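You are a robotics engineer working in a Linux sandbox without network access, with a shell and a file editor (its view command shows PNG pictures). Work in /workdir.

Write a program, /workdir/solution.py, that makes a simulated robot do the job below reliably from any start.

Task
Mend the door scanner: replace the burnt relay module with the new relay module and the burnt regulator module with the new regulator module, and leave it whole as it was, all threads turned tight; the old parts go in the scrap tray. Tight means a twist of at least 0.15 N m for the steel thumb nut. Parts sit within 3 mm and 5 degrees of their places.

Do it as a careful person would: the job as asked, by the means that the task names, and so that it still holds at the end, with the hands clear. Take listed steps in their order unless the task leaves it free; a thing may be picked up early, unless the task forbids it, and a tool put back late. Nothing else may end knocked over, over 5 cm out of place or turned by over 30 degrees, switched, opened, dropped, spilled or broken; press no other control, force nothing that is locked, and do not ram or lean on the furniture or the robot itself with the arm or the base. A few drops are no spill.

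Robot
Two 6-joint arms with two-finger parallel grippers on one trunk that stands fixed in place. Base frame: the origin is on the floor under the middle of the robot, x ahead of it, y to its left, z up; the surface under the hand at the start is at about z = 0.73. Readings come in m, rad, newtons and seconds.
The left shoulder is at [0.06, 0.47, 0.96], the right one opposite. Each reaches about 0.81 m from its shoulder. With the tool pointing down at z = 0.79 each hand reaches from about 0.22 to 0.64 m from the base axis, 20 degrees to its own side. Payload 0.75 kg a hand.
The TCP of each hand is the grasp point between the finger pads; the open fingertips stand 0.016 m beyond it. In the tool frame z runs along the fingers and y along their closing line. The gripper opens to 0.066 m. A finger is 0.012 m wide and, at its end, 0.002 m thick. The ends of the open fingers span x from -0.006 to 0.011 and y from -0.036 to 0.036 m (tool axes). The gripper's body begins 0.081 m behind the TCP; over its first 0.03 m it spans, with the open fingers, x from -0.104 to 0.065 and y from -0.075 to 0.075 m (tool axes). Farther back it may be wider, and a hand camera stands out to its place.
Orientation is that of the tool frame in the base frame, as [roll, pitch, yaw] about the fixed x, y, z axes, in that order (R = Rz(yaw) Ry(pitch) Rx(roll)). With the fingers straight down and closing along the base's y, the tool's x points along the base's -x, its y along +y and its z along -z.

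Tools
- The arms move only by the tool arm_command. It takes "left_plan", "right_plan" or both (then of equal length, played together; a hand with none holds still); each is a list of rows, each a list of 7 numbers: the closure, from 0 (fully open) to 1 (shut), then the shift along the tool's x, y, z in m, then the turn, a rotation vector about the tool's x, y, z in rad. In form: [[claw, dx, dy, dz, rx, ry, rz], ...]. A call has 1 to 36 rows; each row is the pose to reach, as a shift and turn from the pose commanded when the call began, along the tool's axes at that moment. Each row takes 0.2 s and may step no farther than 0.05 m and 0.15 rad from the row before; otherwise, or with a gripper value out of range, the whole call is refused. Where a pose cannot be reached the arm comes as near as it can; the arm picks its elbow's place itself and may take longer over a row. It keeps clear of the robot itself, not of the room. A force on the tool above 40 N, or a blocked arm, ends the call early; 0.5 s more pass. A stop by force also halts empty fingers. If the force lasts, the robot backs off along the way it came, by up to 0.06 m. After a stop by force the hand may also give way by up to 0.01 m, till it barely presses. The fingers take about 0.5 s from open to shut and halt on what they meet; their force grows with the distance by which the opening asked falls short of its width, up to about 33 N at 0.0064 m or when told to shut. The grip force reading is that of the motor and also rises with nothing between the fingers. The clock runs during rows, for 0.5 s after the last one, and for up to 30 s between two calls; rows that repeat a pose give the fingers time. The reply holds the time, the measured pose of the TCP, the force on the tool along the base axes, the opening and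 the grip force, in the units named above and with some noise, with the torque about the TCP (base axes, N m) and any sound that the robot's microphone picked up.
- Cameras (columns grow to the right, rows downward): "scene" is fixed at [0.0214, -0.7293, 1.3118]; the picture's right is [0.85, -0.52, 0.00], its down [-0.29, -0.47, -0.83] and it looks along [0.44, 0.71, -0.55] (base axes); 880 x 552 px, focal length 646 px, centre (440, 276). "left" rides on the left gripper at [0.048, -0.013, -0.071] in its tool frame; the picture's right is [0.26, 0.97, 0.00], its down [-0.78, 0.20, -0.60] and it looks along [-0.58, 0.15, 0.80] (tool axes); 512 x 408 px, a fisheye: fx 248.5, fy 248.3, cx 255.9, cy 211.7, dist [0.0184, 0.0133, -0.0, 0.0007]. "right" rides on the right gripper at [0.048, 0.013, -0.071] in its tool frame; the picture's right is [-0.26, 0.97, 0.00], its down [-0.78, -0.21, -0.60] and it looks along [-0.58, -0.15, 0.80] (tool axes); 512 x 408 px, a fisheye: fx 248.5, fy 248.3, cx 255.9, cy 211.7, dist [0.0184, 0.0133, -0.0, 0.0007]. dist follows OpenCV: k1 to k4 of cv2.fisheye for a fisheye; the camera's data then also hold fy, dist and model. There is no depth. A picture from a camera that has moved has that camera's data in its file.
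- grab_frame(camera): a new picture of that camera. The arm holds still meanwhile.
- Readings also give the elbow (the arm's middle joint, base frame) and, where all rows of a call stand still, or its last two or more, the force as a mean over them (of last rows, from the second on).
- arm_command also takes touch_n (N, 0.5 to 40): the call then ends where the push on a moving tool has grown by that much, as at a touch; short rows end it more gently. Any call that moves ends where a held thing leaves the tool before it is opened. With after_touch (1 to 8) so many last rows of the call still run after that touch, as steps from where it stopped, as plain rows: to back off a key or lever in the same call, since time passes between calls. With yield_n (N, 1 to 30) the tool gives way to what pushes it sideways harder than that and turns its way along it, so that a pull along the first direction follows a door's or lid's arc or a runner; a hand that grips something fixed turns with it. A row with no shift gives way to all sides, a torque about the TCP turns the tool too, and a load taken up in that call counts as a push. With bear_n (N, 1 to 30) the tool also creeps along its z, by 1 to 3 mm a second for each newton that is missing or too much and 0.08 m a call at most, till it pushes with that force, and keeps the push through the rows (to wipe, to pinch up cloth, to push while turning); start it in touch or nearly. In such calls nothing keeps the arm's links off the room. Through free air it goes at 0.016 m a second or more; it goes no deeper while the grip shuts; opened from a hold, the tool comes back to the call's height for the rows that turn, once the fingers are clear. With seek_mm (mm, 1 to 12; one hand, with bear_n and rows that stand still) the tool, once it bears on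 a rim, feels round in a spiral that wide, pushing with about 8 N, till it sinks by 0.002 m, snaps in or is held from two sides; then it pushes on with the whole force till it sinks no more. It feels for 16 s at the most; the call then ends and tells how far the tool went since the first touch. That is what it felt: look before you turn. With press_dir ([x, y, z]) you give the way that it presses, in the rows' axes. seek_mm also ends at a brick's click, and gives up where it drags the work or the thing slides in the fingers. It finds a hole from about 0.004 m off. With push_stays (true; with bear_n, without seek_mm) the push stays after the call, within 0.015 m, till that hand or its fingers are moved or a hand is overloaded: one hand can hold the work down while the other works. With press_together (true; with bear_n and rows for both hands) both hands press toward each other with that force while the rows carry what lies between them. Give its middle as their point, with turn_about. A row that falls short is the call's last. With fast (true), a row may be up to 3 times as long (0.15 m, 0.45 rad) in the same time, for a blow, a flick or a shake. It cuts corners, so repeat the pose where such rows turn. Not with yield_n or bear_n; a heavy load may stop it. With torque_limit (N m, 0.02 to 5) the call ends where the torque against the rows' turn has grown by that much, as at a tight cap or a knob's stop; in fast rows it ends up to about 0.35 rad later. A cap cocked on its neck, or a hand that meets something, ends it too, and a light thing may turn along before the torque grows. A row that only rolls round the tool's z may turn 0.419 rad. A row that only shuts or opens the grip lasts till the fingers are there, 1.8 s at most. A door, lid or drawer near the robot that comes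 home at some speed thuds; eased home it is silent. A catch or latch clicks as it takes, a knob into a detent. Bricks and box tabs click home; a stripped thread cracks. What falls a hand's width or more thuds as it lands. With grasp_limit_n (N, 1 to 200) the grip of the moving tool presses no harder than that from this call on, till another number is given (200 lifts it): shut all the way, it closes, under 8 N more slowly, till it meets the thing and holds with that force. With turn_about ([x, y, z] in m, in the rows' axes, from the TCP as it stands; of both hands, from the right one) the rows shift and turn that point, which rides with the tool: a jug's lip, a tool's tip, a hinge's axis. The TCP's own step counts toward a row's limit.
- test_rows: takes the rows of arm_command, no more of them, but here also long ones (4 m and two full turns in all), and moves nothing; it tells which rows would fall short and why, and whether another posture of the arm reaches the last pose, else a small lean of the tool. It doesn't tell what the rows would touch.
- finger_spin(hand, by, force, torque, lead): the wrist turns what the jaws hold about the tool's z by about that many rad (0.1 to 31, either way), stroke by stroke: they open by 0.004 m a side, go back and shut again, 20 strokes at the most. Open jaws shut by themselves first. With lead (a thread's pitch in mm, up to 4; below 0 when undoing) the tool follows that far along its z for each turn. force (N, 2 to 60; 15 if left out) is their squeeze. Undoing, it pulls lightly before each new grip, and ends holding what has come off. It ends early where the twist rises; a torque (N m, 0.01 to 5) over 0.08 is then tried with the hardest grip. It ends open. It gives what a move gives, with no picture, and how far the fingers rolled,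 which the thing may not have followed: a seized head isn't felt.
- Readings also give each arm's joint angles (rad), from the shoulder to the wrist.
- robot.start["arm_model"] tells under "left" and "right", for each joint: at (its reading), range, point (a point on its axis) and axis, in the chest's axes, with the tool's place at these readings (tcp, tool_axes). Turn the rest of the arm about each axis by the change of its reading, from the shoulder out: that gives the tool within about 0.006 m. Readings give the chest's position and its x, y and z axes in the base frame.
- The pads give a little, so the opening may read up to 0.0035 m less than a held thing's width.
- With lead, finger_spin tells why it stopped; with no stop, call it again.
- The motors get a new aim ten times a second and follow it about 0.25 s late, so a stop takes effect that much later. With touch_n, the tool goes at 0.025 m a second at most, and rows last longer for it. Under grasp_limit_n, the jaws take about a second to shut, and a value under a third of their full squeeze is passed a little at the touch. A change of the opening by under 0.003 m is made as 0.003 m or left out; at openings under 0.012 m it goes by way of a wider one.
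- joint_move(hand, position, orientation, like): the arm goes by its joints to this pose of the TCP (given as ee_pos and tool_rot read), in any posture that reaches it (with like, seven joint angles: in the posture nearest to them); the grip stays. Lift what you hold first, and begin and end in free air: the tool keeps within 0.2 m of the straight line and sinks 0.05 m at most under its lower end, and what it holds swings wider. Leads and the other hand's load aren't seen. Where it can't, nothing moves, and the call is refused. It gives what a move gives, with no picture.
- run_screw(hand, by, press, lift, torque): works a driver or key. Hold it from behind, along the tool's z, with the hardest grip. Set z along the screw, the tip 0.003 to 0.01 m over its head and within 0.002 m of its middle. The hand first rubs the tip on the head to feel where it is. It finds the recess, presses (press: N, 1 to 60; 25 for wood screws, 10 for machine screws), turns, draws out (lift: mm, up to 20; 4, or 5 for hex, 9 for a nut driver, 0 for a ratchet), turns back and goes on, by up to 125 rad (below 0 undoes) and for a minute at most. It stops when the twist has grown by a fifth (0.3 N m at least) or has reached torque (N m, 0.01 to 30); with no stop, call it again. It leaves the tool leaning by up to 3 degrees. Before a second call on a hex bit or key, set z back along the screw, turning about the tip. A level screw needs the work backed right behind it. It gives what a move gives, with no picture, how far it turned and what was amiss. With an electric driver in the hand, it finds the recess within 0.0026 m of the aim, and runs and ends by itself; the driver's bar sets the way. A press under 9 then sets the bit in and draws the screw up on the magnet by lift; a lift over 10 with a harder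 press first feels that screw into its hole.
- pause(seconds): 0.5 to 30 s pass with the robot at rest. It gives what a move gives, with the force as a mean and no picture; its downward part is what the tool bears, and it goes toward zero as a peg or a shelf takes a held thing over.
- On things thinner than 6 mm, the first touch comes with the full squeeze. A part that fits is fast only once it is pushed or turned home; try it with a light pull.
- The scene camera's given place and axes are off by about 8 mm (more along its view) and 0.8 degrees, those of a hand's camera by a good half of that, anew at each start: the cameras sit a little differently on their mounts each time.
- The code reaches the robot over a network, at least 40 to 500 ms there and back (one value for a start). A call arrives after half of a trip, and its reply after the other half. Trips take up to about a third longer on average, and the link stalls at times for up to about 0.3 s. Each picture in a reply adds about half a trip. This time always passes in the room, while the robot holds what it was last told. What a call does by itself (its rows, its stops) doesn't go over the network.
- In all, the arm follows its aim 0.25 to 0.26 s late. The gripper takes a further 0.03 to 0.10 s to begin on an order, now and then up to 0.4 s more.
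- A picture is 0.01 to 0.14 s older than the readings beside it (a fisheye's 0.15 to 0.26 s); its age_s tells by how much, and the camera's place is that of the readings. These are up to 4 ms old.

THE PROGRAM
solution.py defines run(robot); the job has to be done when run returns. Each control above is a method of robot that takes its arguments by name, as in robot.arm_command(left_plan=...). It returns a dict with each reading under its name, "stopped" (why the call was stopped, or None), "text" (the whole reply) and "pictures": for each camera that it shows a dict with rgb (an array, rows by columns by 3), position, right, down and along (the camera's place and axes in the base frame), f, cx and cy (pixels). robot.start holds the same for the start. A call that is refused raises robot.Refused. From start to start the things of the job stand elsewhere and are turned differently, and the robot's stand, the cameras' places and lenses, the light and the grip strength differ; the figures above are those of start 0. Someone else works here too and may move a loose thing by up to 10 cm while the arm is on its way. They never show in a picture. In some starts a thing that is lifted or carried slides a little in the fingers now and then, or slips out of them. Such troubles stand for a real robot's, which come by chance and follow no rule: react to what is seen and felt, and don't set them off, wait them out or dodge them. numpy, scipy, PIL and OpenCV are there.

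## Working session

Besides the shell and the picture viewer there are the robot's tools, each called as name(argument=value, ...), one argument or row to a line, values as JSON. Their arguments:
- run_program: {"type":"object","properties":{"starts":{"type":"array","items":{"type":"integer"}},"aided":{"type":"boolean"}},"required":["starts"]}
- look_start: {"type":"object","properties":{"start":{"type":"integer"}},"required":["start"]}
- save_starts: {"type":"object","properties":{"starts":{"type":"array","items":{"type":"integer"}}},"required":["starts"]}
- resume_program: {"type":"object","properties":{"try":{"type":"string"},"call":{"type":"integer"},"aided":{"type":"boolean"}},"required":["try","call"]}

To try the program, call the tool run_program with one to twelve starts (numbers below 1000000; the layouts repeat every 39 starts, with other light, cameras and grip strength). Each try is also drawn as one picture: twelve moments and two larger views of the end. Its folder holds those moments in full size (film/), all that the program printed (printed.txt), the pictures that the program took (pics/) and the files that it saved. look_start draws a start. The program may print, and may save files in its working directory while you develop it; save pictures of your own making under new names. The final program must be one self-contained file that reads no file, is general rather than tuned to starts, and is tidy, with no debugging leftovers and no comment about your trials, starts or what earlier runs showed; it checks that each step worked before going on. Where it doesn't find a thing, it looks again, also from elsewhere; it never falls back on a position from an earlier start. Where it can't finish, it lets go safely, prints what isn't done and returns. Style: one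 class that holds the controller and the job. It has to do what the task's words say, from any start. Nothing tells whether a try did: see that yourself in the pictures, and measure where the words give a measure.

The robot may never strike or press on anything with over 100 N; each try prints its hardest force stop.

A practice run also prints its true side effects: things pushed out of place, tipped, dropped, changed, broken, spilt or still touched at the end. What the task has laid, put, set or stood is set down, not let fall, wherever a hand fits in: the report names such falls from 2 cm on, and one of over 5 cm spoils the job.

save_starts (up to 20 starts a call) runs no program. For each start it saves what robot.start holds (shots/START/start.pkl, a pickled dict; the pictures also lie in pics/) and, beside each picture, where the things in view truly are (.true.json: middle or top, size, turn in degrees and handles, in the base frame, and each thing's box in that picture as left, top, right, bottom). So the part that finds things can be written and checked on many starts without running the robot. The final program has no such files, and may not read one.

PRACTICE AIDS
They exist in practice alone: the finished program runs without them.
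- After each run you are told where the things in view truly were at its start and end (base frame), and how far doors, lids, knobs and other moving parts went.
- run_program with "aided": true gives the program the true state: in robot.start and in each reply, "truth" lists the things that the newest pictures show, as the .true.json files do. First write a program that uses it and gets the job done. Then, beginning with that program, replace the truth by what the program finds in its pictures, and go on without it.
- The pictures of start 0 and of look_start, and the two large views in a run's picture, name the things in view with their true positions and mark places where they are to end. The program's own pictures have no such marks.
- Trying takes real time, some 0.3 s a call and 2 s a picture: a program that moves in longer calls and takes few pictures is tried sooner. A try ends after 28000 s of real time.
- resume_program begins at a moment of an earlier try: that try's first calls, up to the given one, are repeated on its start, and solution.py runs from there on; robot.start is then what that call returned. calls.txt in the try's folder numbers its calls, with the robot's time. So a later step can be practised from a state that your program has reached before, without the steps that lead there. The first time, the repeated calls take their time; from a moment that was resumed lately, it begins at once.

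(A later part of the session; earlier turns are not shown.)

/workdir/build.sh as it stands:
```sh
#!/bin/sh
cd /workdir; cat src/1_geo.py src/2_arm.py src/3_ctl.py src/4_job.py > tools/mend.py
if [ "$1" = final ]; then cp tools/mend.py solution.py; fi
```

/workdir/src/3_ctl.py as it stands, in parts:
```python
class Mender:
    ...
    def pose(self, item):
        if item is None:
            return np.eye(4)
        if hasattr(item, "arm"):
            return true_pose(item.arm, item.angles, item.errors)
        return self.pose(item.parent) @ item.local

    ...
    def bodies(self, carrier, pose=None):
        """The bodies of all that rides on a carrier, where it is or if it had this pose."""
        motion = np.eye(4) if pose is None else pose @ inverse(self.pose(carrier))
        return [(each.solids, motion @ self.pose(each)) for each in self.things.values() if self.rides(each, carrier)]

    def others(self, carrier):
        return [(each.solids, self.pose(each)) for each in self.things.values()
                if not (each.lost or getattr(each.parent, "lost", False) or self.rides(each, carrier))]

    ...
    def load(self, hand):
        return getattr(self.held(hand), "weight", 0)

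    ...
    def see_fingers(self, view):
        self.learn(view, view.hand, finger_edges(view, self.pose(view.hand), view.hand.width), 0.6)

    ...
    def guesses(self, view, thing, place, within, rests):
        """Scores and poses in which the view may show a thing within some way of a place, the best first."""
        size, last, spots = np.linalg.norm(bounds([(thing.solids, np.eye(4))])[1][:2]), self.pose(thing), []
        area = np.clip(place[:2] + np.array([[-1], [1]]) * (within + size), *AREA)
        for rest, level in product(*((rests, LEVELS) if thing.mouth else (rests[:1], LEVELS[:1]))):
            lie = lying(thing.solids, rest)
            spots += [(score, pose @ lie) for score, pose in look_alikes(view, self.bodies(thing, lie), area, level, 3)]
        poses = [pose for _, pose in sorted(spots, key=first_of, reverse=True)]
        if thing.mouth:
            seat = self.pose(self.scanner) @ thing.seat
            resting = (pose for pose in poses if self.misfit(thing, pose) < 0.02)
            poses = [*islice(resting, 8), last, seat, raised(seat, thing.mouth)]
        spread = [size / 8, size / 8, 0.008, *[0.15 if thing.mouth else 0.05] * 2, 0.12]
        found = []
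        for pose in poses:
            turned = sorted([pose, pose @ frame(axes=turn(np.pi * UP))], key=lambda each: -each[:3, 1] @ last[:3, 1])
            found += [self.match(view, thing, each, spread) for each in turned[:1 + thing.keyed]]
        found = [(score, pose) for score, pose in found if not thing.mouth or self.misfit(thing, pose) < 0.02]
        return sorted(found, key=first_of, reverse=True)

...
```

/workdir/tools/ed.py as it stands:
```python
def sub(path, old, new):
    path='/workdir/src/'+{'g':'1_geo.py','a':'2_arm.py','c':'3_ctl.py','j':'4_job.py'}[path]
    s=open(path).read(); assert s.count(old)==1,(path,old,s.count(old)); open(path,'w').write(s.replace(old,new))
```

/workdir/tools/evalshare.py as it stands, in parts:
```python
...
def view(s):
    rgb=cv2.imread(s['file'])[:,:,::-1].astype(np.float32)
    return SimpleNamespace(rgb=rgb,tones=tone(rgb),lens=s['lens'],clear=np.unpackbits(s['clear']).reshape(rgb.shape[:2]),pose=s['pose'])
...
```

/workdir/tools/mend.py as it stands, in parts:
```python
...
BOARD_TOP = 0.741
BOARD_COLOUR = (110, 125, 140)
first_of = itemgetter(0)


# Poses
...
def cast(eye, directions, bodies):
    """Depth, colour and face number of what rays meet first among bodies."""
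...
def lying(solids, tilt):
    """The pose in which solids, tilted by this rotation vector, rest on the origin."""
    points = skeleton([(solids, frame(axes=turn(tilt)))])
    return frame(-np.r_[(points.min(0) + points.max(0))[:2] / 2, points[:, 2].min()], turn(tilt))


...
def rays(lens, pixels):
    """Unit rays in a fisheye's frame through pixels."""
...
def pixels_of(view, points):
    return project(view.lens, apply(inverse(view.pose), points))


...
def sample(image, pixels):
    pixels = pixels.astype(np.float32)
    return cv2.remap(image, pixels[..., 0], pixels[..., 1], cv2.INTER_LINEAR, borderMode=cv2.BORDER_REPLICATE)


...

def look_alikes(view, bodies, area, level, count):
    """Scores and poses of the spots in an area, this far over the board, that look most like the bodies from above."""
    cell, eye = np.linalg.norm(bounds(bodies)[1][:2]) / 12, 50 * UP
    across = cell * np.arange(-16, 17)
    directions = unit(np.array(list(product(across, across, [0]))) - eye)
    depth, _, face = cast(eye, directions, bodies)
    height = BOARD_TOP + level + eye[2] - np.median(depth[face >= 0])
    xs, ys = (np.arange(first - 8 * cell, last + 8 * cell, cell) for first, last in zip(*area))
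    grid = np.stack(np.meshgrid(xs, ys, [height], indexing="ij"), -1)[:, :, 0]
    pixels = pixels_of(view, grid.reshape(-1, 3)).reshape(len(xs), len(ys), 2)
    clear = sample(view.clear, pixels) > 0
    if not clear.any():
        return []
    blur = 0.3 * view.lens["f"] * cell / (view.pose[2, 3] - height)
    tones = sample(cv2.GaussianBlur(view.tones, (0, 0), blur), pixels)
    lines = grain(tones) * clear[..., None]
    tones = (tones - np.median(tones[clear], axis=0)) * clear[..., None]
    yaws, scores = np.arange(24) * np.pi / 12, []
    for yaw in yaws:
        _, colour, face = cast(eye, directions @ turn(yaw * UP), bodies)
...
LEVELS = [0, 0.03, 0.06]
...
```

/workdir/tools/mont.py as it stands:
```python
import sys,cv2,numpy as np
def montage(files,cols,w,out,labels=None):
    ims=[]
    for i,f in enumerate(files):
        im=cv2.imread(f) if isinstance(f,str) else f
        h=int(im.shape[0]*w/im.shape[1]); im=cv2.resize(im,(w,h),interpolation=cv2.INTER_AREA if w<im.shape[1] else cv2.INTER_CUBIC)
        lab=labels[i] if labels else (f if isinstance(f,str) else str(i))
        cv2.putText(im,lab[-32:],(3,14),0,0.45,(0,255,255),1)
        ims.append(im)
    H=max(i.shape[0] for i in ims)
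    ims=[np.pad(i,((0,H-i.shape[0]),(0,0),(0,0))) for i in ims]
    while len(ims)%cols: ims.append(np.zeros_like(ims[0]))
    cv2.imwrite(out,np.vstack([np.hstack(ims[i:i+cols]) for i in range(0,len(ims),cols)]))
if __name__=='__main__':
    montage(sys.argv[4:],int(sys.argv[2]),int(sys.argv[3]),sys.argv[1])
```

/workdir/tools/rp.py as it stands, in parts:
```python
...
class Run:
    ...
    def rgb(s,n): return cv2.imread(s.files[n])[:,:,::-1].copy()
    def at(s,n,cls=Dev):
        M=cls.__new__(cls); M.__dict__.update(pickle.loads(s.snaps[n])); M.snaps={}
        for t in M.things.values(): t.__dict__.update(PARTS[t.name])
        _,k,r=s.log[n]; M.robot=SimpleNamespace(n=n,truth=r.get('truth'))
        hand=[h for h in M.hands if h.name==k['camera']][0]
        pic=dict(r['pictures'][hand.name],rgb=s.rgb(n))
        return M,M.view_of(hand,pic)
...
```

```bash
cd /workdir && sed -n 330,650p src/4_job.py
```

```text
            self.put_aside(max(things, key=lambda thing: self.box(thing)[1][2]))

    def review(self, hand, thing, shift=0.0005):
        """Measure where a held thing and the scanner are now, and return the thing's pose on the scanner."""
        view = self.look(hand)
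        self.see_held(view, thing)
        self.loosen(self.scanner, shift * FLAT)
        self.see(view, self.scanner)
        return inverse(self.pose(self.scanner)) @ self.pose(thing)

    def line_up(self, hand, thing, mouth):
        """Bring a held thing just over a pose on the scanner."""
        for approach, height in ((self.travel, 0.02), (self.go, 0.008)):
            approach(hand, self.pose(self.scanner) @ raised(mouth, height) @ inverse(thing.local))
            self.review(hand, thing, 0.001)

    def hover(self, hand, thing, goal):
        """Hold a thing where a turn of the shoulder alone would lower it to a goal."""
        slant = forward(hand.arm, hand.angles)[1][:3, 1]
        over = moved(goal, 0.002 * slant / slant[2])
        self.settle(hand, over @ inverse(thing.local), near=0.0005, point=thing.local[:3, 3])

    def slip_on(self, hand, thing, seat):
        """Feel a held thing onto the studs, lifting it between tries."""
        mouth = raised(seat, thing.mouth)
        ends = np.array([(0, -1, 0), (0, 1, 0)]) * 0.8 * thing.solids[0, 5]
        self.line_up(hand, thing, mouth)
        for aside in spiral(12, 0.0007):
            goal = moved(self.pose(self.scanner) @ mouth, aside)
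            self.hover(hand, thing, goal)
            for depth in (0.0045, 0.008):
                self.sink(hand, self.pose(thing)[2, 3] - goal[2, 3] + depth)
                sunk = mouth[2, 3] - apply(self.review(hand, thing), ends)[:, 2]
                if sunk.min() > 0.002:
                    return
                if sunk.mean() < 0.001:
                    break
        raise RuntimeError(f"the {thing.name} doesn't go on")

    def wiggle_in(self, hand, thing):
        """Rub a held module lightly over its sockets till it sinks into them."""
        mouth = raised(thing.seat, thing.mouth)
        self.line_up(hand, thing, mouth)
        for shift in spiral(6, 0.001):
            goal = moved(self.pose(self.scanner) @ mouth, shift)
            self.hover(hand, thing, goal)
            self.sink(hand, 0.005)
            for aside in spiral(10, 0.0012):
                self.go(hand, moved(goal, aside - 0.003 * UP) @ inverse(thing.local), free=False, lift=-6)
                if self.pose(thing)[2, 3] < goal[2, 3] - 0.003:
                    break
            if self.review(hand, thing, 0.001)[2, 3] < mouth[2, 3] - 0.002:
                return
        raise RuntimeError(f"the {thing.name} doesn't go in")

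    # The steps of the job

    def carry_scanner(self, place):
        if np.linalg.norm(difference(place, self.pose(self.scanner)) * [1, 1, 1, 0, 0, 0.1]) > 0.006:
            plan = self.plan(self.scanner, [(0, place)], self.hands, grasps_of(self.scanner.pinches, LEAN))
            if plan is None:
                raise RuntimeError("the scanner is out of reach")
            self.move(self.scanner, plan)

    def bring_scanner(self):
        self.carry_scanner(self.work_place)

    def return_scanner(self):
        if self.scanner.home is not None:
            self.carry_scanner(self.scanner.home)

    def on_nut(self, hand, nut, roll, rise=0.0):
        return self.upright(hand, apply(self.pose(nut), NUT_GRASP[:3, 3] + rise * UP), roll)

    def grip_nut(self, hand, nut, roll, squeeze):
        """Take a new hold of a nut on its stud, with the wrist at this roll."""
        if hand.opening == 0:
            self.grip(hand, 0.036)
        self.go(hand, self.on_nut(hand, nut, roll))
        self.confirm(self.look(hand), nut)
        self.settle(hand, self.on_nut(hand, nut, roll), near=0.0008)
        self.grip(hand, 0, squeeze)
        if not -0.004 < hand.width - nut.pinches[0].width < 0.001:
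            self.lose(nut)
            raise RuntimeError(f"the fingers missed the {nut.name}")

    def turn_nut(self, hand, nut, roll, **options):
        """Roll the wrist to this angle with the nut, following its thread."""
        start = hand.angles[5]
        reply = self.go(hand, self.on_nut(hand, nut, roll, (start - roll) * PITCH / (2 * np.pi)), free=False, **options)
        height = nut.local[2, 3] + (start - hand.angles[5]) * PITCH / (2 * np.pi)
        nut.local = raised(nut.seat, np.clip(height - nut.seat[2, 3], 0, THREAD))
        return reply

    def come_to_nut(self, hand, nut, roll):
        self.make_way_for(hand)
        hand.opening = 0.04
        self.travel(hand, self.on_nut(hand, nut, roll, 0.03))
        self.confirm(self.look(hand), nut)
        self.settle(hand, self.on_nut(hand, nut, roll, 0.014), near=0.0015)

    def take_off_nut(self, nut):
        if nut.parent is None:
            return
        hand, places = self.hand_for(nut), self.free_places(nut)
        if not places:
            raise RuntimeError(f"no room on the board for the {nut.name}")
        place = self.upright(hand, min(places, key=first_of)[1][:3, 3], 0) @ frame(axes=DOWN)
        self.come_to_nut(hand, nut, ROLL)
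        self.grip_nut(hand, nut, ROLL, FIRM)
        self.turn_nut(hand, nut, ROLL - 0.8, sweep=0.06)
        self.turn_nut(hand, nut, -ROLL)
        while nut.local[2, 3] < nut.seat[2, 3] + THREAD - 0.1 * PITCH:
            self.grip_nut(hand, nut, ROLL, LIGHT)
            self.turn_nut(hand, nut, -ROLL)
        self.grip_nut(hand, nut, ROLL, FIRM)
        self.turn_nut(hand, nut, 0)
        on_stud, gripped = nut.local, self.pose(hand)
        self.take(hand, nut, NUT_GRASP, place)
        self.go(hand, raised(gripped, 0.02), pace=0.004, free=False)
        if not self.scanner_is_down(hand):
            self.go(hand, gripped, pace=0.004, free=False)
            self.attach(nut, self.scanner, raised(on_stud, -PITCH))
            raise RuntimeError(f"the {nut.name} is still on its thread")
        self.set_down(hand, nut, place)

    def take_off(self, thing):
        while thing.parent is not None:
            self.put_aside(thing)

    def leaning(self, hand, point):
        """A grasp across the scanner that leans to the hand's own side and so leaves room for the other hand."""
        return frame(point, turn(hand.side * np.pi / 2 * UP) @ turn((0, LEAN, 0)) @ DOWN)

    def hold_down(self, hand, y):
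        """Press the back plate on the board with the fingertips, on both sides of its circuit board."""
        touch = self.leaning(hand, (0, y, 0.0083))
        self.make_way_for(hand)
        hand.opening = 0.057
        self.travel(hand, raised(self.pose(self.scanner) @ touch, 0.04))
        self.confirm(self.look(hand), self.scanner)
        self.settle(hand, raised(self.pose(self.scanner) @ touch, 0.004), near=0.001)
        for force in (0, 8, 16):
            self.go(hand, raised(self.pose(self.scanner) @ touch, -0.002), pace=0.003, free=False, lift=-force)

    def pull(self, hand, thing, goal):
        """Draw a module out of its sockets while the other hand holds the scanner down."""
        holder, top = self.other_hand(hand), thing.pinches[0]
        self.hold_down(holder, thing.seat[1, 3] + 0.058 * holder.side)
        grasp = self.leaning(hand, top.pose[:3, 3] - 0.0027 * UP)
        self.pick(thing, SimpleNamespace(hand=hand, grasp=grasp, width=top.width, opening=top.width + 0.02))
        gripped = self.pose(hand)
        self.sounds = ""
        for force in range(0, 16, 2):
            self.go(hand, raised(gripped, 0.004), free=False, lift=force)
            if "pop" in self.sounds or self.pose(hand)[2, 3] > gripped[2, 3] + 0.006:
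                break
        self.take(hand, thing, grasp, goal)
        self.go(hand, raised(gripped, 0.025), pace=0.008, free=False)
        if not self.scanner_is_down(hand):
            self.go(hand, gripped, pace=0.005, free=False)
            self.attach(thing, self.scanner, thing.seat)
            raise RuntimeError(f"the {thing.name} doesn't come out")

    def scrap(self, thing, offset):
        hand = self.hand_near(self.pose(self.tray)[:3, 3])
        if thing.parent is not self.tray:
            self.check_on(hand, self.tray)
        places = [self.pose(self.tray) @ standing((0, offset), yaw, 0.004) for yaw in np.arange(4) * np.pi / 2]
        if thing.parent is self.scanner:
            self.pull(hand, thing, places[0])
            self.set_down(hand, thing, places[0])
            self.make_way_for(hand)
        elif thing.parent is None:
            self.move(thing, self.plan_or_shift(thing, places, self.hands, grasps_of(thing.pinches, np.pi)))
        if thing.parent is not self.tray:
            raise RuntimeError(f"the {thing.name} isn't in the tray")

    def fetch_for_seat(self, thing, hands, grasps, yaws=(0,)):
        """Take up a part with a hand that can seat it, after a look at the scanner, which the part may then hide."""
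        seat = self.pose(self.scanner) @ thing.seat
        plan = self.plan_or_shift(thing, [moved(seat, np.zeros(3), yaw * UP) for yaw in yaws], hands, grasps)
        self.check_on(plan.hand, self.scanner)
        self.fetch(thing, plan)
        return plan.hand

    def plug_in(self, thing):
        hand = self.fetch_for_seat(thing, self.hands, grasps_of(thing.pinches[:1], LEAN))
        self.sounds = ""
        self.wiggle_in(hand, thing)
        goal = self.pose(self.scanner) @ thing.seat @ inverse(thing.local)
        for force in range(8, 30, 4):
            snapped = "snap" in self.sounds
            self.go(hand, raised(goal, -0.001), free=False, lift=-force)
            if snapped:
                break
        self.go(hand, goal, free=False)
        if "snap" not in self.sounds:
            raise RuntimeError(f"the {thing.name} didn't snap in")
        self.release(hand, thing, self.scanner, thing.seat)

    def put_on(self, thing):
        hand = self.fetch_for_seat(thing, self.hands, grasps_of(thing.pinches[:1], LEAN))
        self.slip_on(hand, thing, thing.seat)
        for depth in (0.001, 0.003, 0.005):
            goal = raised(self.pose(self.scanner) @ thing.seat, -depth)
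            self.go(hand, goal @ inverse(thing.local), pace=0.005, free=False)
            gap = self.review(hand, thing)[2, 3] - thing.seat[2, 3]
            if gap < 0.001:
                break
        if gap > 0.003:
            raise RuntimeError(f"the {thing.name} sticks on the studs")
        self.release(hand, thing, self.scanner, thing.seat)

    def start_nut(self, hand, nut):
        """Bring a nut from the board, feel it onto its stud and give it its first turn."""
        self.attach(nut, None, standing(self.pose(nut)[:3, 3], 0, self.pose(nut)[2, 3]), 0.001 * (FLAT + np.eye(6)[2]))
        self.fetch_for_seat(nut, [hand], grasps_of(nut.pinches, 0), yaws=(0, 2, 4))
        stud = (self.pose(self.scanner) @ nut.seat)[:3, 3]
        axes = (self.upright(hand, stud, -ROLL) @ nut.local)[:3, :3]
        self.slip_on(hand, nut, inverse(self.pose(self.scanner)) @ frame(stud, axes))
        self.attach(nut, self.scanner, raised(nut.seat, THREAD))
        self.go(hand, self.on_nut(hand, nut, -ROLL, -0.001), free=False)
        self.turn_nut(hand, nut, ROLL, lift=-2)

    def screw_on(self, nut):
        hand = self.hand_for(nut)
        if nut.parent is None:
            self.start_nut(hand, nut)
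        else:
            self.come_to_nut(hand, nut, -ROLL)
        while nut.local[2, 3] > nut.seat[2, 3] + 1.1 * PITCH:
            self.grip_nut(hand, nut, -ROLL, LIGHT)
            self.turn_nut(hand, nut, ROLL)
        self.tighten(hand, nut)
        self.grip(hand, 0.04)
        self.go(hand, raised(self.pose(hand), 0.03))

    def tighten(self, hand, nut):
        """Turn a nut slowly till it bears, and on in small steps till the twist is well over tight, friction apart."""
        for _ in range(4):
            self.grip_nut(hand, nut, -ROLL, FIRM)
            if self.turn_nut(hand, nut, ROLL, sweep=0.12, torque_limit=0.12)["stopped"]:
                break
        self.grip_nut(hand, nut, -1, FIRM)
        self.turn_nut(hand, nut, hand.angles[5], lift=-4)
        twists = []
        for _ in range(40):
            self.send(hand, [hand.command @ frame(axes=turn(0.025 * UP))] * 2)
            twists.append(hand.torque[2])
            if sum(twists[-3:]) / 3 > 2 * TIGHT or sum(twists[-8:]) / 8 > 1.7 * TIGHT:
                return
        raise RuntimeError(f"the {nut.name} doesn't get tight")

    def steps(self):
        things = self.things
        nuts = [things["left nut"], things["right nut"]]
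        yield "find the scanner and the tray", self.survey
        yield "bring the scanner within reach", self.bring_scanner
        for hand in self.hands:
            yield f"calibrate the {hand.name} arm", self.calibrate, hand
        for nut in nuts:
            yield f"take off the {nut.name}", self.take_off_nut, nut
        for name in STACK:
            yield f"take off the {name}", self.take_off, things[name]
        for name, offset in (("relay", 0.033), ("regulator", -0.033)):
            yield f"put the burnt {name} in the tray", self.scrap, things[f"burnt {name}"], offset
            yield f"plug in the new {name}", self.plug_in, things[f"new {name}"]
        for name in reversed(STACK):
            yield f"put the {name} back", self.put_on, things[name]
        for nut in nuts:
            yield f"screw the {nut.name} tight", self.screw_on, nut
        yield "put the scanner back in its place", self.return_scanner

    def free_hands(self):
        """Set down what the hands hold and take them out of the way."""
        for hand in sorted((each for each in self.hands if not each.resting), key=lambda each: each.opening):
            thing, refuge, hand.refuge = self.held(hand), hand.refuge, None
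            if thing and hand.width > EMPTY and refuge is not None:
                self.set_down(hand, thing, refuge)
            elif thing:
                self.lose(thing)
            self.grip(hand, hand.opening or hand.width + 0.018)
            with suppress(RuntimeError):
                self.go(hand, backed(self.pose(hand), 0.02), pace=0.01)
        for hand in self.hands:
            self.rest(hand)
            self.reset_command(hand)

    def attempt(self, step, *arguments):
        """Do a step, with all things in order first; after trouble, free the hands and begin it again."""
        for self.setbacks in range(8):
            try:
                if self.setbacks:
                    self.free_hands()
                if self.work_place is not None and step != self.free_hands:
                    self.patrol()
                    self.tidy()
                step(*arguments)
                return True
            except (RuntimeError, ValueError, self.robot.Refused) as trouble:
                print(f"Trouble: {trouble}")
        return False

    def mend(self):
        steps = list(self.steps())
        while steps and self.attempt(*steps[0][1:]):
            steps.pop(0)
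        self.attempt(self.free_hands)
        print("Not done: " + "; ".join(step[0] for step in steps) if steps else "The scanner is mended.")


def run(robot):
    Mender(robot).mend()
```

```bash
cd /workdir && cp -r src backup/src_061 && cat tools/evalfind.py && cat tools/mkfind.py | head -80 && cat tools/devrun.py && ls runs | tail -30
```

```text
from rp import *
import multiprocessing as mp, functools, time
cv2.setNumThreads(1)
@functools.lru_cache(2)
def getrun(n): return Run(n)
def one(case):
    name,n,tn,c,tilt=case
    M,v=getrun(name).at(n,Mender); M.see_fingers(v); th=M.things[tn]
    t=time.process_time(); g=M.guesses(v,th,v.pose[:3,3],0.2,RESTS[:3]); t=time.process_time()-t
    mid=np.mean(bounds([(th.solids,np.eye(4))]),0); size=np.linalg.norm(bounds([(th.solids,np.eye(4))])[1][:2])
    d=[np.linalg.norm((apply(p,mid)-c)[:2]) for _,p in g]; tol=max(0.017,0.35*size)
    hit=max([s for (s,_),x in zip(g,d) if x<tol],default=0); miss=max([s for (s,_),x in zip(g,d) if x>=tol],default=0)
    return name,n,tn,tilt,hit,miss,t
if __name__=='__main__':
    cases=[c for c in pickle.load(open('findset.pkl','rb')) if any(k in c[2] for k in sys.argv[2].split(','))]
    with mp.Pool(2) as p: res=p.map(one,cases,chunksize=4)
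    pickle.dump(res,open(f'/tmp/find_{sys.argv[1]}.pkl','wb'))
    for r in res: print(r[0],r[1],r[2],r[3],f"{r[4]:.2f} {r[5]:.2f} {r[6]:.1f}s",'' if r[4]>max(r[5],LIKELY) else 'MISS')
    print(sum(r[4]>max(r[5],LIKELY) for r in res),len(res))
"""collect far views in which a lost part was looked for and is truly in view"""
from rp import *
cases=[]
for d in sorted(glob.glob('/workdir/runs/0[3-9]*/snaps.pkl')):
    name=d.split('/')[-2]
    if int(name[:3])<34 or not os.path.exists(f'/workdir/runs/{name}/trace.txt'): continue
    L=open(f'/workdir/runs/{name}/trace.txt').read().split('\n')
    try: R=Run(name)
    except Exception as e: print(name,e); continue
    seen={}
    for i,l in enumerate(L):
        m=re.match(r'#(\d+) (\s*)guesses ([a-z ]+) [\d.]+s',l)
        if not m or m[3] in('scanner','scrap tray'): continue
        n=int(m[1])
        prev=[x for x in L[max(0,i-4):i] if 'look_over' in x]
        if not prev or ' 0.17 ' not in prev[-1] or n not in R.snaps or n not in R.files: continue
        ts=[t for t in (R.log[n][2].get('truth') or []) if TRUE[m[3]] in t['name'] and 'centre' in t]
        if not ts: continue
        try: M,v=R.at(n)
        except Exception as e: print(name,n,e); continue
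        th=M.things[m[3]]
        if m[3].endswith('nut'):
            o=M.things['right nut' if m[3]=='left nut' else 'left nut']
            ts=[t for t in ts if np.linalg.norm(np.array(t['centre'])-middle_of(M.bodies(o)))>0.015]
            if not ts: continue
        t=ts[0]; c=np.array(t['centre']); px=pixels_of(v,c[None])
        if np.abs(c-v.pose[:3,3])[:2].max()>0.2 or sample(v.clear,px[None])[0,0]==0: continue
        key=(m[3],tuple(np.round(c/0.01)))
        seen[key]=seen.get(key,0)+1
        if seen[key]>5 or (m[3].startswith('new') and t['tilt']<5 and c[2]<0.755): continue
        cases.append((name,n,m[3],c,t['tilt']))
pickle.dump(cases,open('/workdir/tools/findset.pkl','wb'))
import collections; print(len(cases),collections.Counter((c[2],c[4]>15) for c in cases))
"""dev wrapper: logs everything, allows resume"""
import numpy as np, pickle, time, traceback, copy, sys
import mend
from mend import *
np.set_printoptions(precision=1,suppress=True,linewidth=200)
class Rec:
    def __init__(s,robot,n0=0):
        s._r=robot; s.start=robot.start; s.Refused=robot.Refused; s.n=n0; s.log={n0:('start',{},s._strip(robot.start))}; s.t=robot.start.get('time_s',0); s.truth=robot.start.get('truth'); s.last=robot.start
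    def _strip(s,r):
        d=dict(r); d['pictures']={c:{k:v for k,v in p.items() if k!='rgb'} for c,p in r.get('pictures',{}).items()}; d.pop('text',None); return d
    def __getattr__(s,name):
        f=getattr(s._r,name)
        if name=='test_rows':
            def t(**k):
                r=f(**k); s.n+=1; s.log[s.n]=(name,k,s._strip(r))
                if 'short' in r['text']: print(f'   #{s.n} TEST',r['text'][:110])
                return r
            return t
        def g(**k):
            r=f(**k); s.n+=1; s.log[s.n]=(name,k,s._strip(r)); s.t=r.get('time_s',s.t)
            if name=='grab_frame' and r.get('truth') is not None: s.truth=r['truth']
            if r.get('heard'): print(f'   #{s.n} HEARD',r['heard'])
            if r.get('stopped'): print(f'   #{s.n} STOPPED',r['stopped'])
            return r
        return g
TRUE={'scanner':'scanner back plate','cover':'scanner cover','new relay':'new relay module','new regulator':'new regulator module','burnt relay':'burnt relay module','burnt regulator':'burnt regulator module','left nut':'steel thumb nut','right nut':'steel thumb nut','scrap tray':'scrap tray','clamp':'clamp','coil board':'coil'}
def P(T): return f"({T[0,3]*1e3:.1f},{T[1,3]*1e3:.1f},{(T[2,3]-BOARD_TOP)*1e3:.1f}|{np.degrees(yaw_of(T)):.1f},t{np.degrees(tilt_of(T)):.0f})"
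RES=[]
def _res(*a,f=mend.resemblance):
    r=f(*a); RES.append(r); del RES[:-4]; return r
mend.resemblance=_res
class Dev(Mender):
    depth=0
    def say(s,*a): print(f"#{s.robot.n} "+'  '*s.depth+' '.join(str(x) for x in a))
    def state(s): return pickle.dumps({k:v for k,v in s.__dict__.items() if k not in('robot','snaps','steps_log','depth','last_share','shares')})
    def look(s,hand):
        s.snaps[s.robot.n+1]=s.state()
        return super().look(hand)
    def tr(s,thing):
        if not s.robot.truth: return ''
        c=apply(s.pose(thing),np.mean(bounds([(thing.solids,np.eye(4))]),0))
        ts=[t for t in s.robot.truth if TRUE[thing.name] in t['name'] and 'centre' in t]
        if not ts: return 'T-'
        t=min(ts,key=lambda t:np.linalg.norm(np.array(t['centre'])-c))
        dy=(np.degrees(yaw_of(s.pose(thing)))-t['yaw']-90+180)%360-180
        return f"err{(c-np.array(t['centre']))*1e3} dyaw {dy:.1f} tilt {t['tilt']}"
    def learn(s,view,item,model,least,guess=None):
        before=s.pose(item); rel=inverse(view.pose)@before
        f=mend.fit; got=[]
        def spy(*a): r=f(*a); got.append(r); return r
        mend.fit=spy
        try: ok=super().learn(view,item,model,least,guess)
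        finally: mend.fit=f
        m,sh,_=got[0]; d=difference(m@before,before)
        if s.trials is not None and not hasattr(item,'arm'): s.trials.append(f"{sh or 0:.2f}")
        elif not(ok and hasattr(item,'arm')): s.say(f"see {view.hand.name[0]} {item.name}: {'ok' if ok else 'NO'} {sh if sh is None else round(sh,2)} d{d[:3]*1e3}{np.degrees(d[3:])} {P(s.pose(item))}", s.tr(item) if not hasattr(item,'arm') else '')
        return ok
    def match(s,view,thing,pose,spread):
        r=super().match(view,thing,pose,spread)
        if not s.quiet: s.say(f"match {thing.name} {r[0]:.2f} {P(r[1])}",s.tr(thing))
        return r
    quiet=False
    def guesses(s,view,thing,*a):
        s.quiet=True; t=time.process_time()
        try: r=super().guesses(view,thing,*a)
        finally: s.quiet=False
        s.say(f"guesses {thing.name} {time.process_time()-t:.1f}s",*[f"{a:.2f}{P(b)}" for a,b in r[:4]]); return r
    def inspect(s,thing,pose):
        s.say('inspect',thing.name,P(pose)); s.depth+=1; s.trials=[]
        try: r=super().inspect(thing,pose)
        finally: s.depth-=1; s.trials=None
        s.say('inspected',thing.name,not thing.lost,P(s.pose(thing)),getattr(thing.parent,'name',None),s.tr(thing)); return r
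    trials=None
    def misfit(s,thing,pose):
        r=super().misfit(thing,pose)
        if s.trials and not s.quiet:
            s.say('trial',*s.trials[-2:],*[f"r{x:.2f}" for x in RES[-2:]],f"misfit {r*1e3:.1f}",P(pose))
        return r
    def plan(s,thing,goals,hands,grasps):
        t=time.process_time(); r=super().plan(thing,goals,hands,grasps)
        s.say(f"plan {thing.name} {len(goals)} goals {time.process_time()-t:.1f}s",r and f"{r.hand.name} w{r.width*1e3:.0f} o{r.opening*1e3:.0f} grasp{r.grasp[:3,3]*1e3} at{P(s.pose(thing)@r.grasp)} goal{P(r.goal)} hand{P(r.goal@r.grasp)}"); return r
    def settle(s,hand,goal,near=0.0007,point=np.zeros(3)):
        n=s.robot.n; super().settle(hand,goal,near,point); d=difference(goal@frame(point),s.pose(hand)@frame(point))
        s.say(f"settle {hand.name[0]} {s.robot.n-n} calls miss{d[:3]*1e3}{np.degrees(d[3:])}")
    def grip(s,hand,opening,*a,**k):
        super().grip(hand,opening,*a,**k); s.say(f"grip {hand.name[0]} {opening*1e3:.0f} {a} -> {hand.width*1e3:.1f}")
    def attempt(s,step,*a):
        s.steps_log.append((s.robot.n,step.__name__,s.state()))
        s.say(f"===== STEP {len(s.steps_log)-1} {step.__name__} {[getattr(x,'name',x) for x in a]} t={s.robot.t:.0f}")
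        return super().attempt(step,*a)
def traced(name):
    def f(s,*a,**k):
        s.say(name,*[round(x,3) if isinstance(x,float) else np.round(x*1e3) if isinstance(x,np.ndarray) and x.ndim==1 else P(x) if isinstance(x,np.ndarray) and x.shape==(4,4) else getattr(x,'name','' if isinstance(x,SimpleNamespace) else x) for x in a],k or '')
        s.depth+=1
        try: return getattr(Mender,name)(s,*a,**k)
        finally: s.depth-=1
    return f
for n in 'pick set_down slip_on wiggle_in hold_down pull tighten free_hands put_aside look_over release lose'.split():
    if hasattr(Mender,n): setattr(Dev,n,traced(n))
def make_run(resume=None,step=0,stop=None,cls=Dev,snap=None):
    def run(robot):
        t0=time.process_time(); out=sys.stdout; sys.stdout=open('trace.txt','w')
        if resume:
            log=pickle.load(open(f'/workdir/runs/{resume}/steps.pkl','rb')); n0,_,st=log[step]
            if snap: n0,st=snap-1,pickle.load(open(f'/workdir/runs/{resume}/snaps.pkl','rb'))[snap]
            M=cls.__new__(cls); M.__dict__.update(pickle.loads(st)); M.robot=Rec(robot,n0); M.steps_log=log[:step]; M.__dict__.setdefault('random',np.random.default_rng(0))
            for t in M.things.values(): t.__dict__.update(PARTS[t.name])
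        else:
            M=cls.__new__(cls); M.steps_log=[]; M.snaps={}; M.__init__(Rec(robot))
        M.snaps={}; M.troubles=[]
        def pr(*a): print(*a); M.troubles.append(f'#{M.robot.n} '+' '.join(map(str,a))[:150])
        mend.print=pr
        allsteps=list(Mender.steps(M)); M.steps=lambda: allsteps[step:stop]
        st=M.state; M.state=lambda: pickle.dumps({k:v for k,v in M.__dict__.items() if k not in('robot','snaps','steps_log','depth','steps','state','troubles')})
        try: M.mend()
        except Exception: M.troubles.append(traceback.format_exc()[-700:])
        sys.stdout.flush(); sys.stdout=out; print('SUMMARY',*M.troubles,sep='\n'); print('END calls',M.robot.n,'time',M.robot.t,'cpu',time.process_time()-t0)
        pickle.dump(M.robot.log,open('log.pkl','wb')); pickle.dump(M.snaps,open('snaps.pkl','wb')); pickle.dump(M.steps_log,open('steps.pkl','wb'))
    return run

class Dropper(Dev):
    """opens the fingers in mid-travel: DROPS = {thing name: [(which carry, share of the way)]}"""
    DROPS={}
    def take(s,hand,thing,grasp,goal):
        super().take(hand,thing,grasp,goal)
        s.carries=getattr(s,'carries',{}); s.carries[thing.name]=s.carries.get(thing.name,0)+1
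        if not hasattr(s,'drops'):
            s.drops=s.choose()
            s.say('DROPS',s.drops)
        s.armed=s.drops.pop((thing.name,s.carries[thing.name]),None)
    def choose(s): return dict(s.DROPS)
    def send(s,hand,commands,**o):
        far=np.linalg.norm((commands[-1]-hand.command)[:2,3])
        if getattr(s,'armed',None) is not None and s.held(hand) and far>0.03:
            k=int(s.armed*(len(commands)-2)); s.armed=None
            rows=s.rows_for(hand,commands[:k+2]); key=hand.name+'_plan'
            for r in rows[key][k:]: r[0]=max(0,1-(hand.width+0.012)/OPEN)
            s.say('INJECT drop',s.held(hand).name,'at',P(s.pose(s.held(hand))),'row',k,'of',len(commands))
            s.read(s.robot.arm_command(**rows,**o)); hand.command=commands[k+1]; hand.resting=False
            name=s.held(hand).name; s.armed=None
            s.read(s.robot.arm_command(**s.rows_for(hand,[hand.command]*3)))
            if hand.width<EMPTY: raise RuntimeError(f"the {name} was DROPPED")
            s.say('caught again'); commands=commands[k+1:]
        return super().send(hand,commands,**o)
class RandomDropper(Dropper):
    def choose(s):
        rng=np.random.default_rng(int(abs(s.hands[0].skew).sum()*1e9)%2**31)
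        c=[(n,k) for n in('cover','coil board','clamp','left nut','right nut') for k in(1,2)]+[(n,1) for n in('burnt relay','burnt regulator','new relay','new regulator')]
        return {c[i]:round(rng.random(),2) for i in rng.permutation(len(c))[:3]}
class Adopt(Dev):
    """takes over a state saved in another try of the same start"""
    def mend(s):
        start=pickle.load(open('/workdir/shots/0/start.pkl','rb'))
        for h in s.hands: h.arm.limits=np.array(start['arm_model'][h.name]['range'])[JOINTS].T
        s.read(s.robot.start)
        for h in s.hands: h.command=h.reading; h.resting=False; h.opening=h.width; s.reset_command(h)
        for h in s.hands: s.rest(h)
        super().mend()
class Adopt2(Dev):
    def mend(s):
        start=pickle.load(open('/workdir/shots/0/start.pkl','rb'))
        for h in s.hands: h.arm.limits=np.array(start['arm_model'][h.name]['range'])[JOINTS].T
        s.read(s.robot.start)
        for h in s.hands: h.command=h.reading; h.resting=False; h.opening=h.width
        s.free_hands(); s.say('freed',[P(s.pose(h)) for h in s.hands])
        super().mend()
050_start107
050_start108
050_start109
050_start110
050_start111
050_start112
050_start113
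050_start114
050_start115
051_start106
051_start107
051_start108
051_start113
052_start108
053_start108
054_start108
055_start108
056_start108
057_start106
058_start106
059_start106
060_start106
061_start116
061_start117
061_start118
061_start119
061_start120
061_start121
061_start122
061_start123
```

```bash
cd /workdir/tools && cat > /tmp/e1.py <<'E'
from ed import sub
sub('g','''def look_alikes(view, bodies, area, level, count):
    """Scores and poses of the spots in an area, this far over the board, that look most like the bodies from above."""''','''def relief(view, bodies):
    """For each pixel, how high over the board the bodies stand there or right beside it."""
    pixels = np.indices(view.clear.shape)[::-1, 2::4, 2::4]
    directions = rays(view.lens, pixels.reshape(2, -1).T) @ view.pose[:3, :3].T
    depth = cast(view.pose[:3, 3], directions, bodies)[0]
    heights = np.where(depth < np.inf, view.pose[2, 3] + depth * directions[:, 2] - BOARD_TOP, 0)
    return cv2.resize(cv2.dilate(heights.reshape(pixels.shape[1:]), np.ones((3, 3))), view.clear.shape[::-1])


def look_alikes(view, known, bodies, area, level, count):
    """Scores and poses of the spots in an area, this far over the board, that look most like the bodies from above.

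    Where the relief of the known things is higher than that, the picture is passed over.
    """''')
sub('g','''    clear = sample(view.clear, pixels) > 0
    if not clear.any():''','''    clear = (sample(view.clear, pixels) > 0) & (sample(known, pixels) < level + THR)
    if not clear.any():''')
sub('g','''first_of = itemgetter(0)
''','''first_of = itemgetter(0)
import os; THR = float(os.environ.get("THR", 0.005))
''')
sub('c','''        for rest, level in product(*((rests, LEVELS) if thing.mouth else (rests[:1], LEVELS[:1]))):
            lie = lying(thing.solids, rest)
            spots += [(score, pose @ lie) for score, pose in look_alikes(view, self.bodies(thing, lie), area, level, 3)]
''','''        known = relief(view, self.others(thing))
        for rest, level in product(*((rests, LEVELS) if thing.mouth else (rests[:1], LEVELS[:1]))):
            lie = lying(thing.solids, rest)
            alikes = look_alikes(view, known, self.bodies(thing, lie), area, level, 3)
            spots += [(score, pose @ lie) for score, pose in alikes]
''')
E
PYTHONPATH=. ../py /tmp/e1.py && cd .. && ./build.sh && cd tools && (THR=0.005 OMP_NUM_THREADS=1 timeout 560 ../py evalfind.py m5 nut > /tmp/m5.txt; tail -70 /tmp/m5.txt); ../py -c "
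import pickle
r=pickle.load(open('/tmp/find_base.pkl','rb'))
import collections
print(collections.Counter((x[2].split()[-1], x[4]>max(x[5],0.45)) for x in r))"
```

```text
035_start0 205 left nut 90 0.47 0.46 11.7s 
035_start0 251 left nut 0 0.68 0.51 13.2s 
035_start7 912 left nut 0 0.79 0.26 14.6s 
035_start7 941 left nut 0 0.64 0.50 14.3s 
037_start41 700 left nut 0 0.84 0.52 11.4s 
037_start43 827 right nut 0 0.79 0.36 14.2s 
037_start48 675 left nut 0 0.91 0.31 14.8s 
038_start52 737 left nut 0 0.84 0.34 13.9s 
038_start53 305 right nut 0 0.83 0.32 14.4s 
038_start53 730 left nut 180 0.79 0.27 14.4s 
038_start53 760 left nut 90 0.62 0.30 14.6s 
038_start54 674 left nut 0 0.75 0.18 14.1s 
038_start54 797 right nut 0 0.83 0.22 13.0s 
038_start56 206 left nut 90 0.48 0.29 13.4s 
038_start56 218 left nut 90 0.54 0.25 13.8s 
038_start56 294 left nut 90 0.57 0.35 12.9s 
038_start56 414 left nut 180 0.82 0.25 13.3s 
038_start56 567 right nut 30 0.71 0.25 14.2s 
038_start57 361 right nut 0 0.67 0.18 14.6s 
044_start56 226 left nut 33 0.43 0.23 14.4s MISS
044_start56 228 left nut 33 0.25 0.40 13.4s MISS
044_start56 231 left nut 33 0.24 0.28 14.4s MISS
044_start56 250 left nut 33 0.66 0.37 14.2s 
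044_start56 286 left nut 90 0.60 0.30 14.5s 
044_start56 402 right nut 0 0.79 0.41 14.3s 
044_start57 330 right nut 0 0.74 0.35 13.9s 
044_start58 1117 right nut 0 0.80 0.36 14.1s 
046_start63 647 left nut 0 0.82 0.25 11.0s 
046_start64 162 left nut 0 0.57 0.39 14.0s 
046_start64 692 left nut 90 0.67 0.39 13.4s 
048_start80 832 right nut 0 0.80 0.16 13.2s 
051_start108 775 right nut 0 0.82 0.30 11.4s 
061_start117 753 left nut 0 0.69 0.25 11.1s 
061_start118 835 right nut 0 0.61 0.28 10.7s 
061_start119 209 left nut 0 0.74 0.59 9.7s 
061_start119 330 right nut 0 0.78 0.33 11.5s 
061_start121 803 left nut 0 0.83 0.47 10.8s 
061_start122 173 left nut 90 0.41 0.34 10.0s MISS
061_start122 175 left nut 90 0.39 0.27 11.2s MISS
061_start122 178 left nut 90 0.34 0.42 11.1s MISS
061_start122 180 left nut 90 0.00 0.38 11.3s MISS
061_start122 190 left nut 90 0.00 0.49 10.9s MISS
34 42
Counter({('nut', np.True_): 31, ('relay', np.True_): 23, ('nut', False): 11, ('regulator', np.True_): 9, ('relay', np.False_): 9})
```

```bash
cd /workdir/tools && cat rp.py | head -50; cat near.py; cat > /tmp/v.py <<'E'
from rp import *
cases=[c for c in pickle.load(open('findset.pkl','rb')) if c[0] in('061_start122','044_start56') and 'nut' in c[2]]
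ims=[]
for name,n,tn,c,tilt in cases:
    if n not in (173,175,178,180,190,226,228,231): continue
    M,v=Run(name).at(n,Mender); M.see_fingers(v)
    k=relief(v,M.others(M.things[tn]))
    p=pixels_of(v,c[None])[0].astype(int)
    im=v.rgb.astype(np.uint8).copy()
    cs,_=cv2.findContours((k>0.005).astype(np.uint8),cv2.RETR_LIST,cv2.CHAIN_APPROX_NONE)
    im=cv2.resize(im,None,fx=4,fy=4,interpolation=cv2.INTER_CUBIC)
    cv2.drawContours(im,[c_*4 for c_ in cs],-1,(0,255,0),1)
    im=np.pad(im,((200,200),(200,200),(0,0)))
    ims.append(im[p[1]*4:p[1]*4+400,p[0]*4:p[0]*4+400])
cv2.imwrite('/workdir/view/m1.png',np.vstack([np.hstack(ims[:4]),np.hstack(ims[4:8])])[...,::-1])
E
PYTHONPATH=. ../py /tmp/v.py
```

```text
"""offline replay of a picture of a run"""
import sys,glob,pickle,os,re
sys.path.insert(0,'/workdir/tools')
import numpy as np, cv2
from devrun import *
import mend
from mont import montage
class Run:
    def __init__(s,name):
        s.dir=(glob.glob(f"/workdir/runs/{name}") or glob.glob(f"/workdir/runs/{name}*"))[0]
        s.log=pickle.load(open(s.dir+'/log.pkl','rb')); s.snaps=pickle.load(open(s.dir+'/snaps.pkl','rb'))
        fs=sorted([f for f in glob.glob(s.dir+'/pics/*.png') if 'scene' not in f],key=lambda f:int(os.path.basename(f).split('_')[0]))
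        ns=[n for n in sorted(s.log) if s.log[n][0]=='grab_frame' and s.log[n][1]['camera']!='scene']
        s.files=dict(zip(ns,fs[len(fs)-len(ns):]))
    def rgb(s,n): return cv2.imread(s.files[n])[:,:,::-1].copy()
    def at(s,n,cls=Dev):
        M=cls.__new__(cls); M.__dict__.update(pickle.loads(s.snaps[n])); M.snaps={}
        for t in M.things.values(): t.__dict__.update(PARTS[t.name])
        _,k,r=s.log[n]; M.robot=SimpleNamespace(n=n,truth=r.get('truth'))
        hand=[h for h in M.hands if h.name==k['camera']][0]
        pic=dict(r['pictures'][hand.name],rgb=s.rgb(n))
        return M,M.view_of(hand,pic)
def draw(view,bodies,others=[],S=3,crop=True,im=None,pad=20):
    if im is None: im=cv2.resize(view.rgb[:,:,::-1].astype(np.uint8),None,fx=S,fy=S,interpolation=cv2.INTER_CUBIC)
    e=edges_seen(view,bodies,others,0.012)
    if len(e.points)==0: return im
    px=pixels_of(view,e.points); off,cl=measure(view,e,px,2)
    for p,o,c in zip(px,off,cl):
        cv2.circle(im,tuple(np.round(((p+0.5)*S-0.5)*16).astype(int)),16,(0,255,0) if (c>0.4 and abs(o)<1) else (0,0,255),-1,cv2.LINE_AA,4)
    if crop:
        a=np.maximum(px.min(0)-pad,0)*S; b=(px.max(0)+pad)*S
        im=im[int(a[1]):int(b[1]),int(a[0]):int(b[0])]
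    return im
def fitbox(im,w,h):
    s=min(w/im.shape[1],h/im.shape[0]); im=cv2.resize(im,None,fx=s,fy=s,interpolation=cv2.INTER_AREA if s<1 else cv2.INTER_CUBIC)
    o=np.zeros((h,w,3),np.uint8); o[:im.shape[0],:im.shape[1]]=im[:h,:w]; return o
def sheet(ims,cols,w,h,labels=None,out='/workdir/view/m1.png'): montage([fitbox(i,w,h) for i in ims],cols,w,out,labels)
if __name__=='__main__':
    # rp.py run cols n n n:thing ...
    R=Run(sys.argv[1]); cols=int(sys.argv[2]); ims=[]
    for a in sys.argv[3:]:
        n,*t=a.split(':'); n=int(n); n=min(R.files,key=lambda m:abs(m-n))
        if t:
            M,v=R.at(n); th=[x for k,x in M.things.items() if t[0] in k][0]
            if len(t)>1: M.loosen(th,0.001*FLAT); M.see(v,th)
            ims.append(draw(v,M.bodies(th),M.others(th)))
        else: ims.append(R.rgb(n)[:,:,::-1])
    w=min(768,1536//cols); sheet(ims,cols,w,int(w*0.8),sys.argv[3:])
import cv2, glob, numpy as np, sys
# near.py RUN call before after : montage of grab_frame pictures round a call
rows=[]
for spec in sys.argv[1:]:
    run,call,b,a=spec.split(':'); call,b,a=int(call),int(b),int(a)
    calls=[l.split() for l in open(f'/workdir/runs/{run}/calls.txt') if l[0].isdigit()]
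    grabs=[int(c[0]) for c in calls if c[-1]=='grab_frame']
    fs=sorted(glob.glob(f'/workdir/runs/{run}/pics/*.png'),key=lambda f:int(f.split('/')[-1].split('_')[0]))
    fs=[f for f in fs if not f.split('/')[-1].startswith('000_')]
    assert len(fs)==len(grabs),(len(fs),len(grabs))
    k=sum(g<=call for g in grabs); ims=[]
    for f,g in list(zip(fs,grabs))[k-b:k+a]:
        im=cv2.resize(cv2.imread(f),(384,306)); cv2.putText(im,f"{run[-3:]} #{g} {f.split('_')[-1][:-4]}",(5,20),0,0.6,(0,255,255),2); ims.append(im)
    rows+=ims
while len(rows)%5: rows.append(0*rows[0])
cv2.imwrite('/workdir/view/m1.png',np.vstack([np.hstack(rows[i:i+5]) for i in range(0,len(rows),5)]))Traceback (most recent call last):
  File "/tmp/v.py", line 1, in <module>
    from rp import *
  File "/workdir/tools/rp.py", line 4, in <module>
    import numpy as np, cv2
ModuleNotFoundError: No module named 'cv2'
```

View /workdir/view/m1.png

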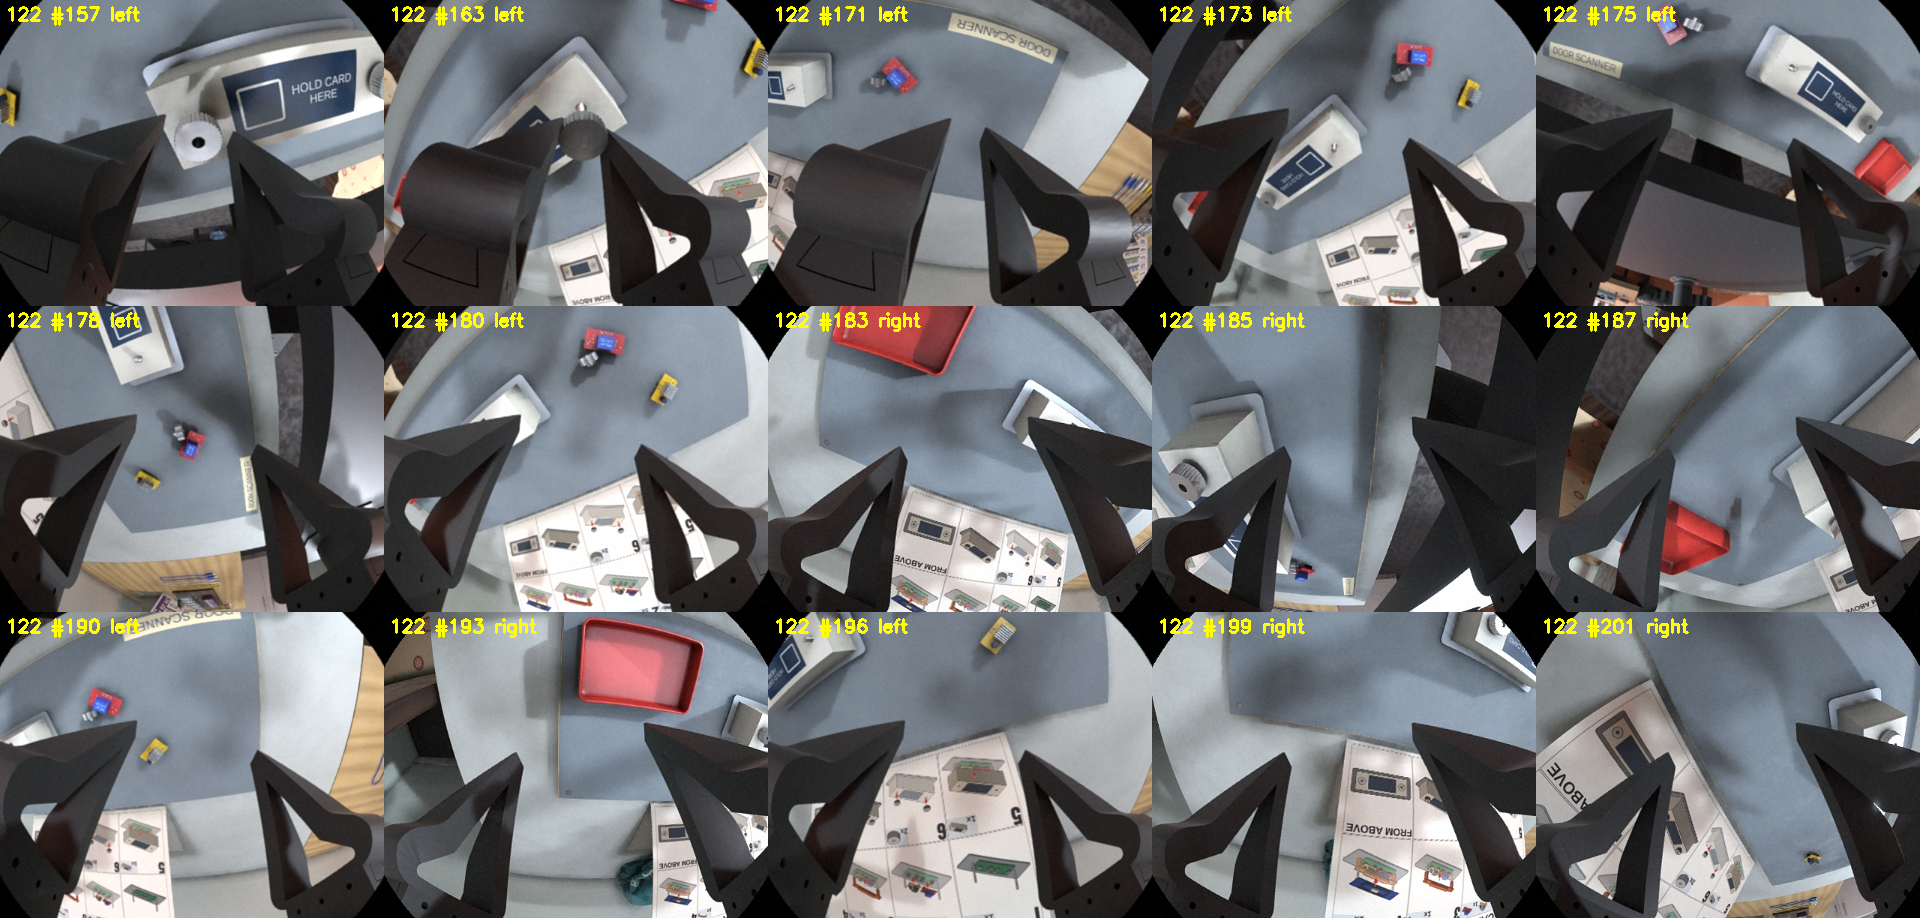

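```bash
cd /workdir/tools && cat ../py; cp /tmp/v.py v_tmp.py && ../py v_tmp.py
```

```text
#!/bin/sh
PYTHONPATH=/workdir/tools:$PYTHONPATH exec python -W ignore "$@"
```

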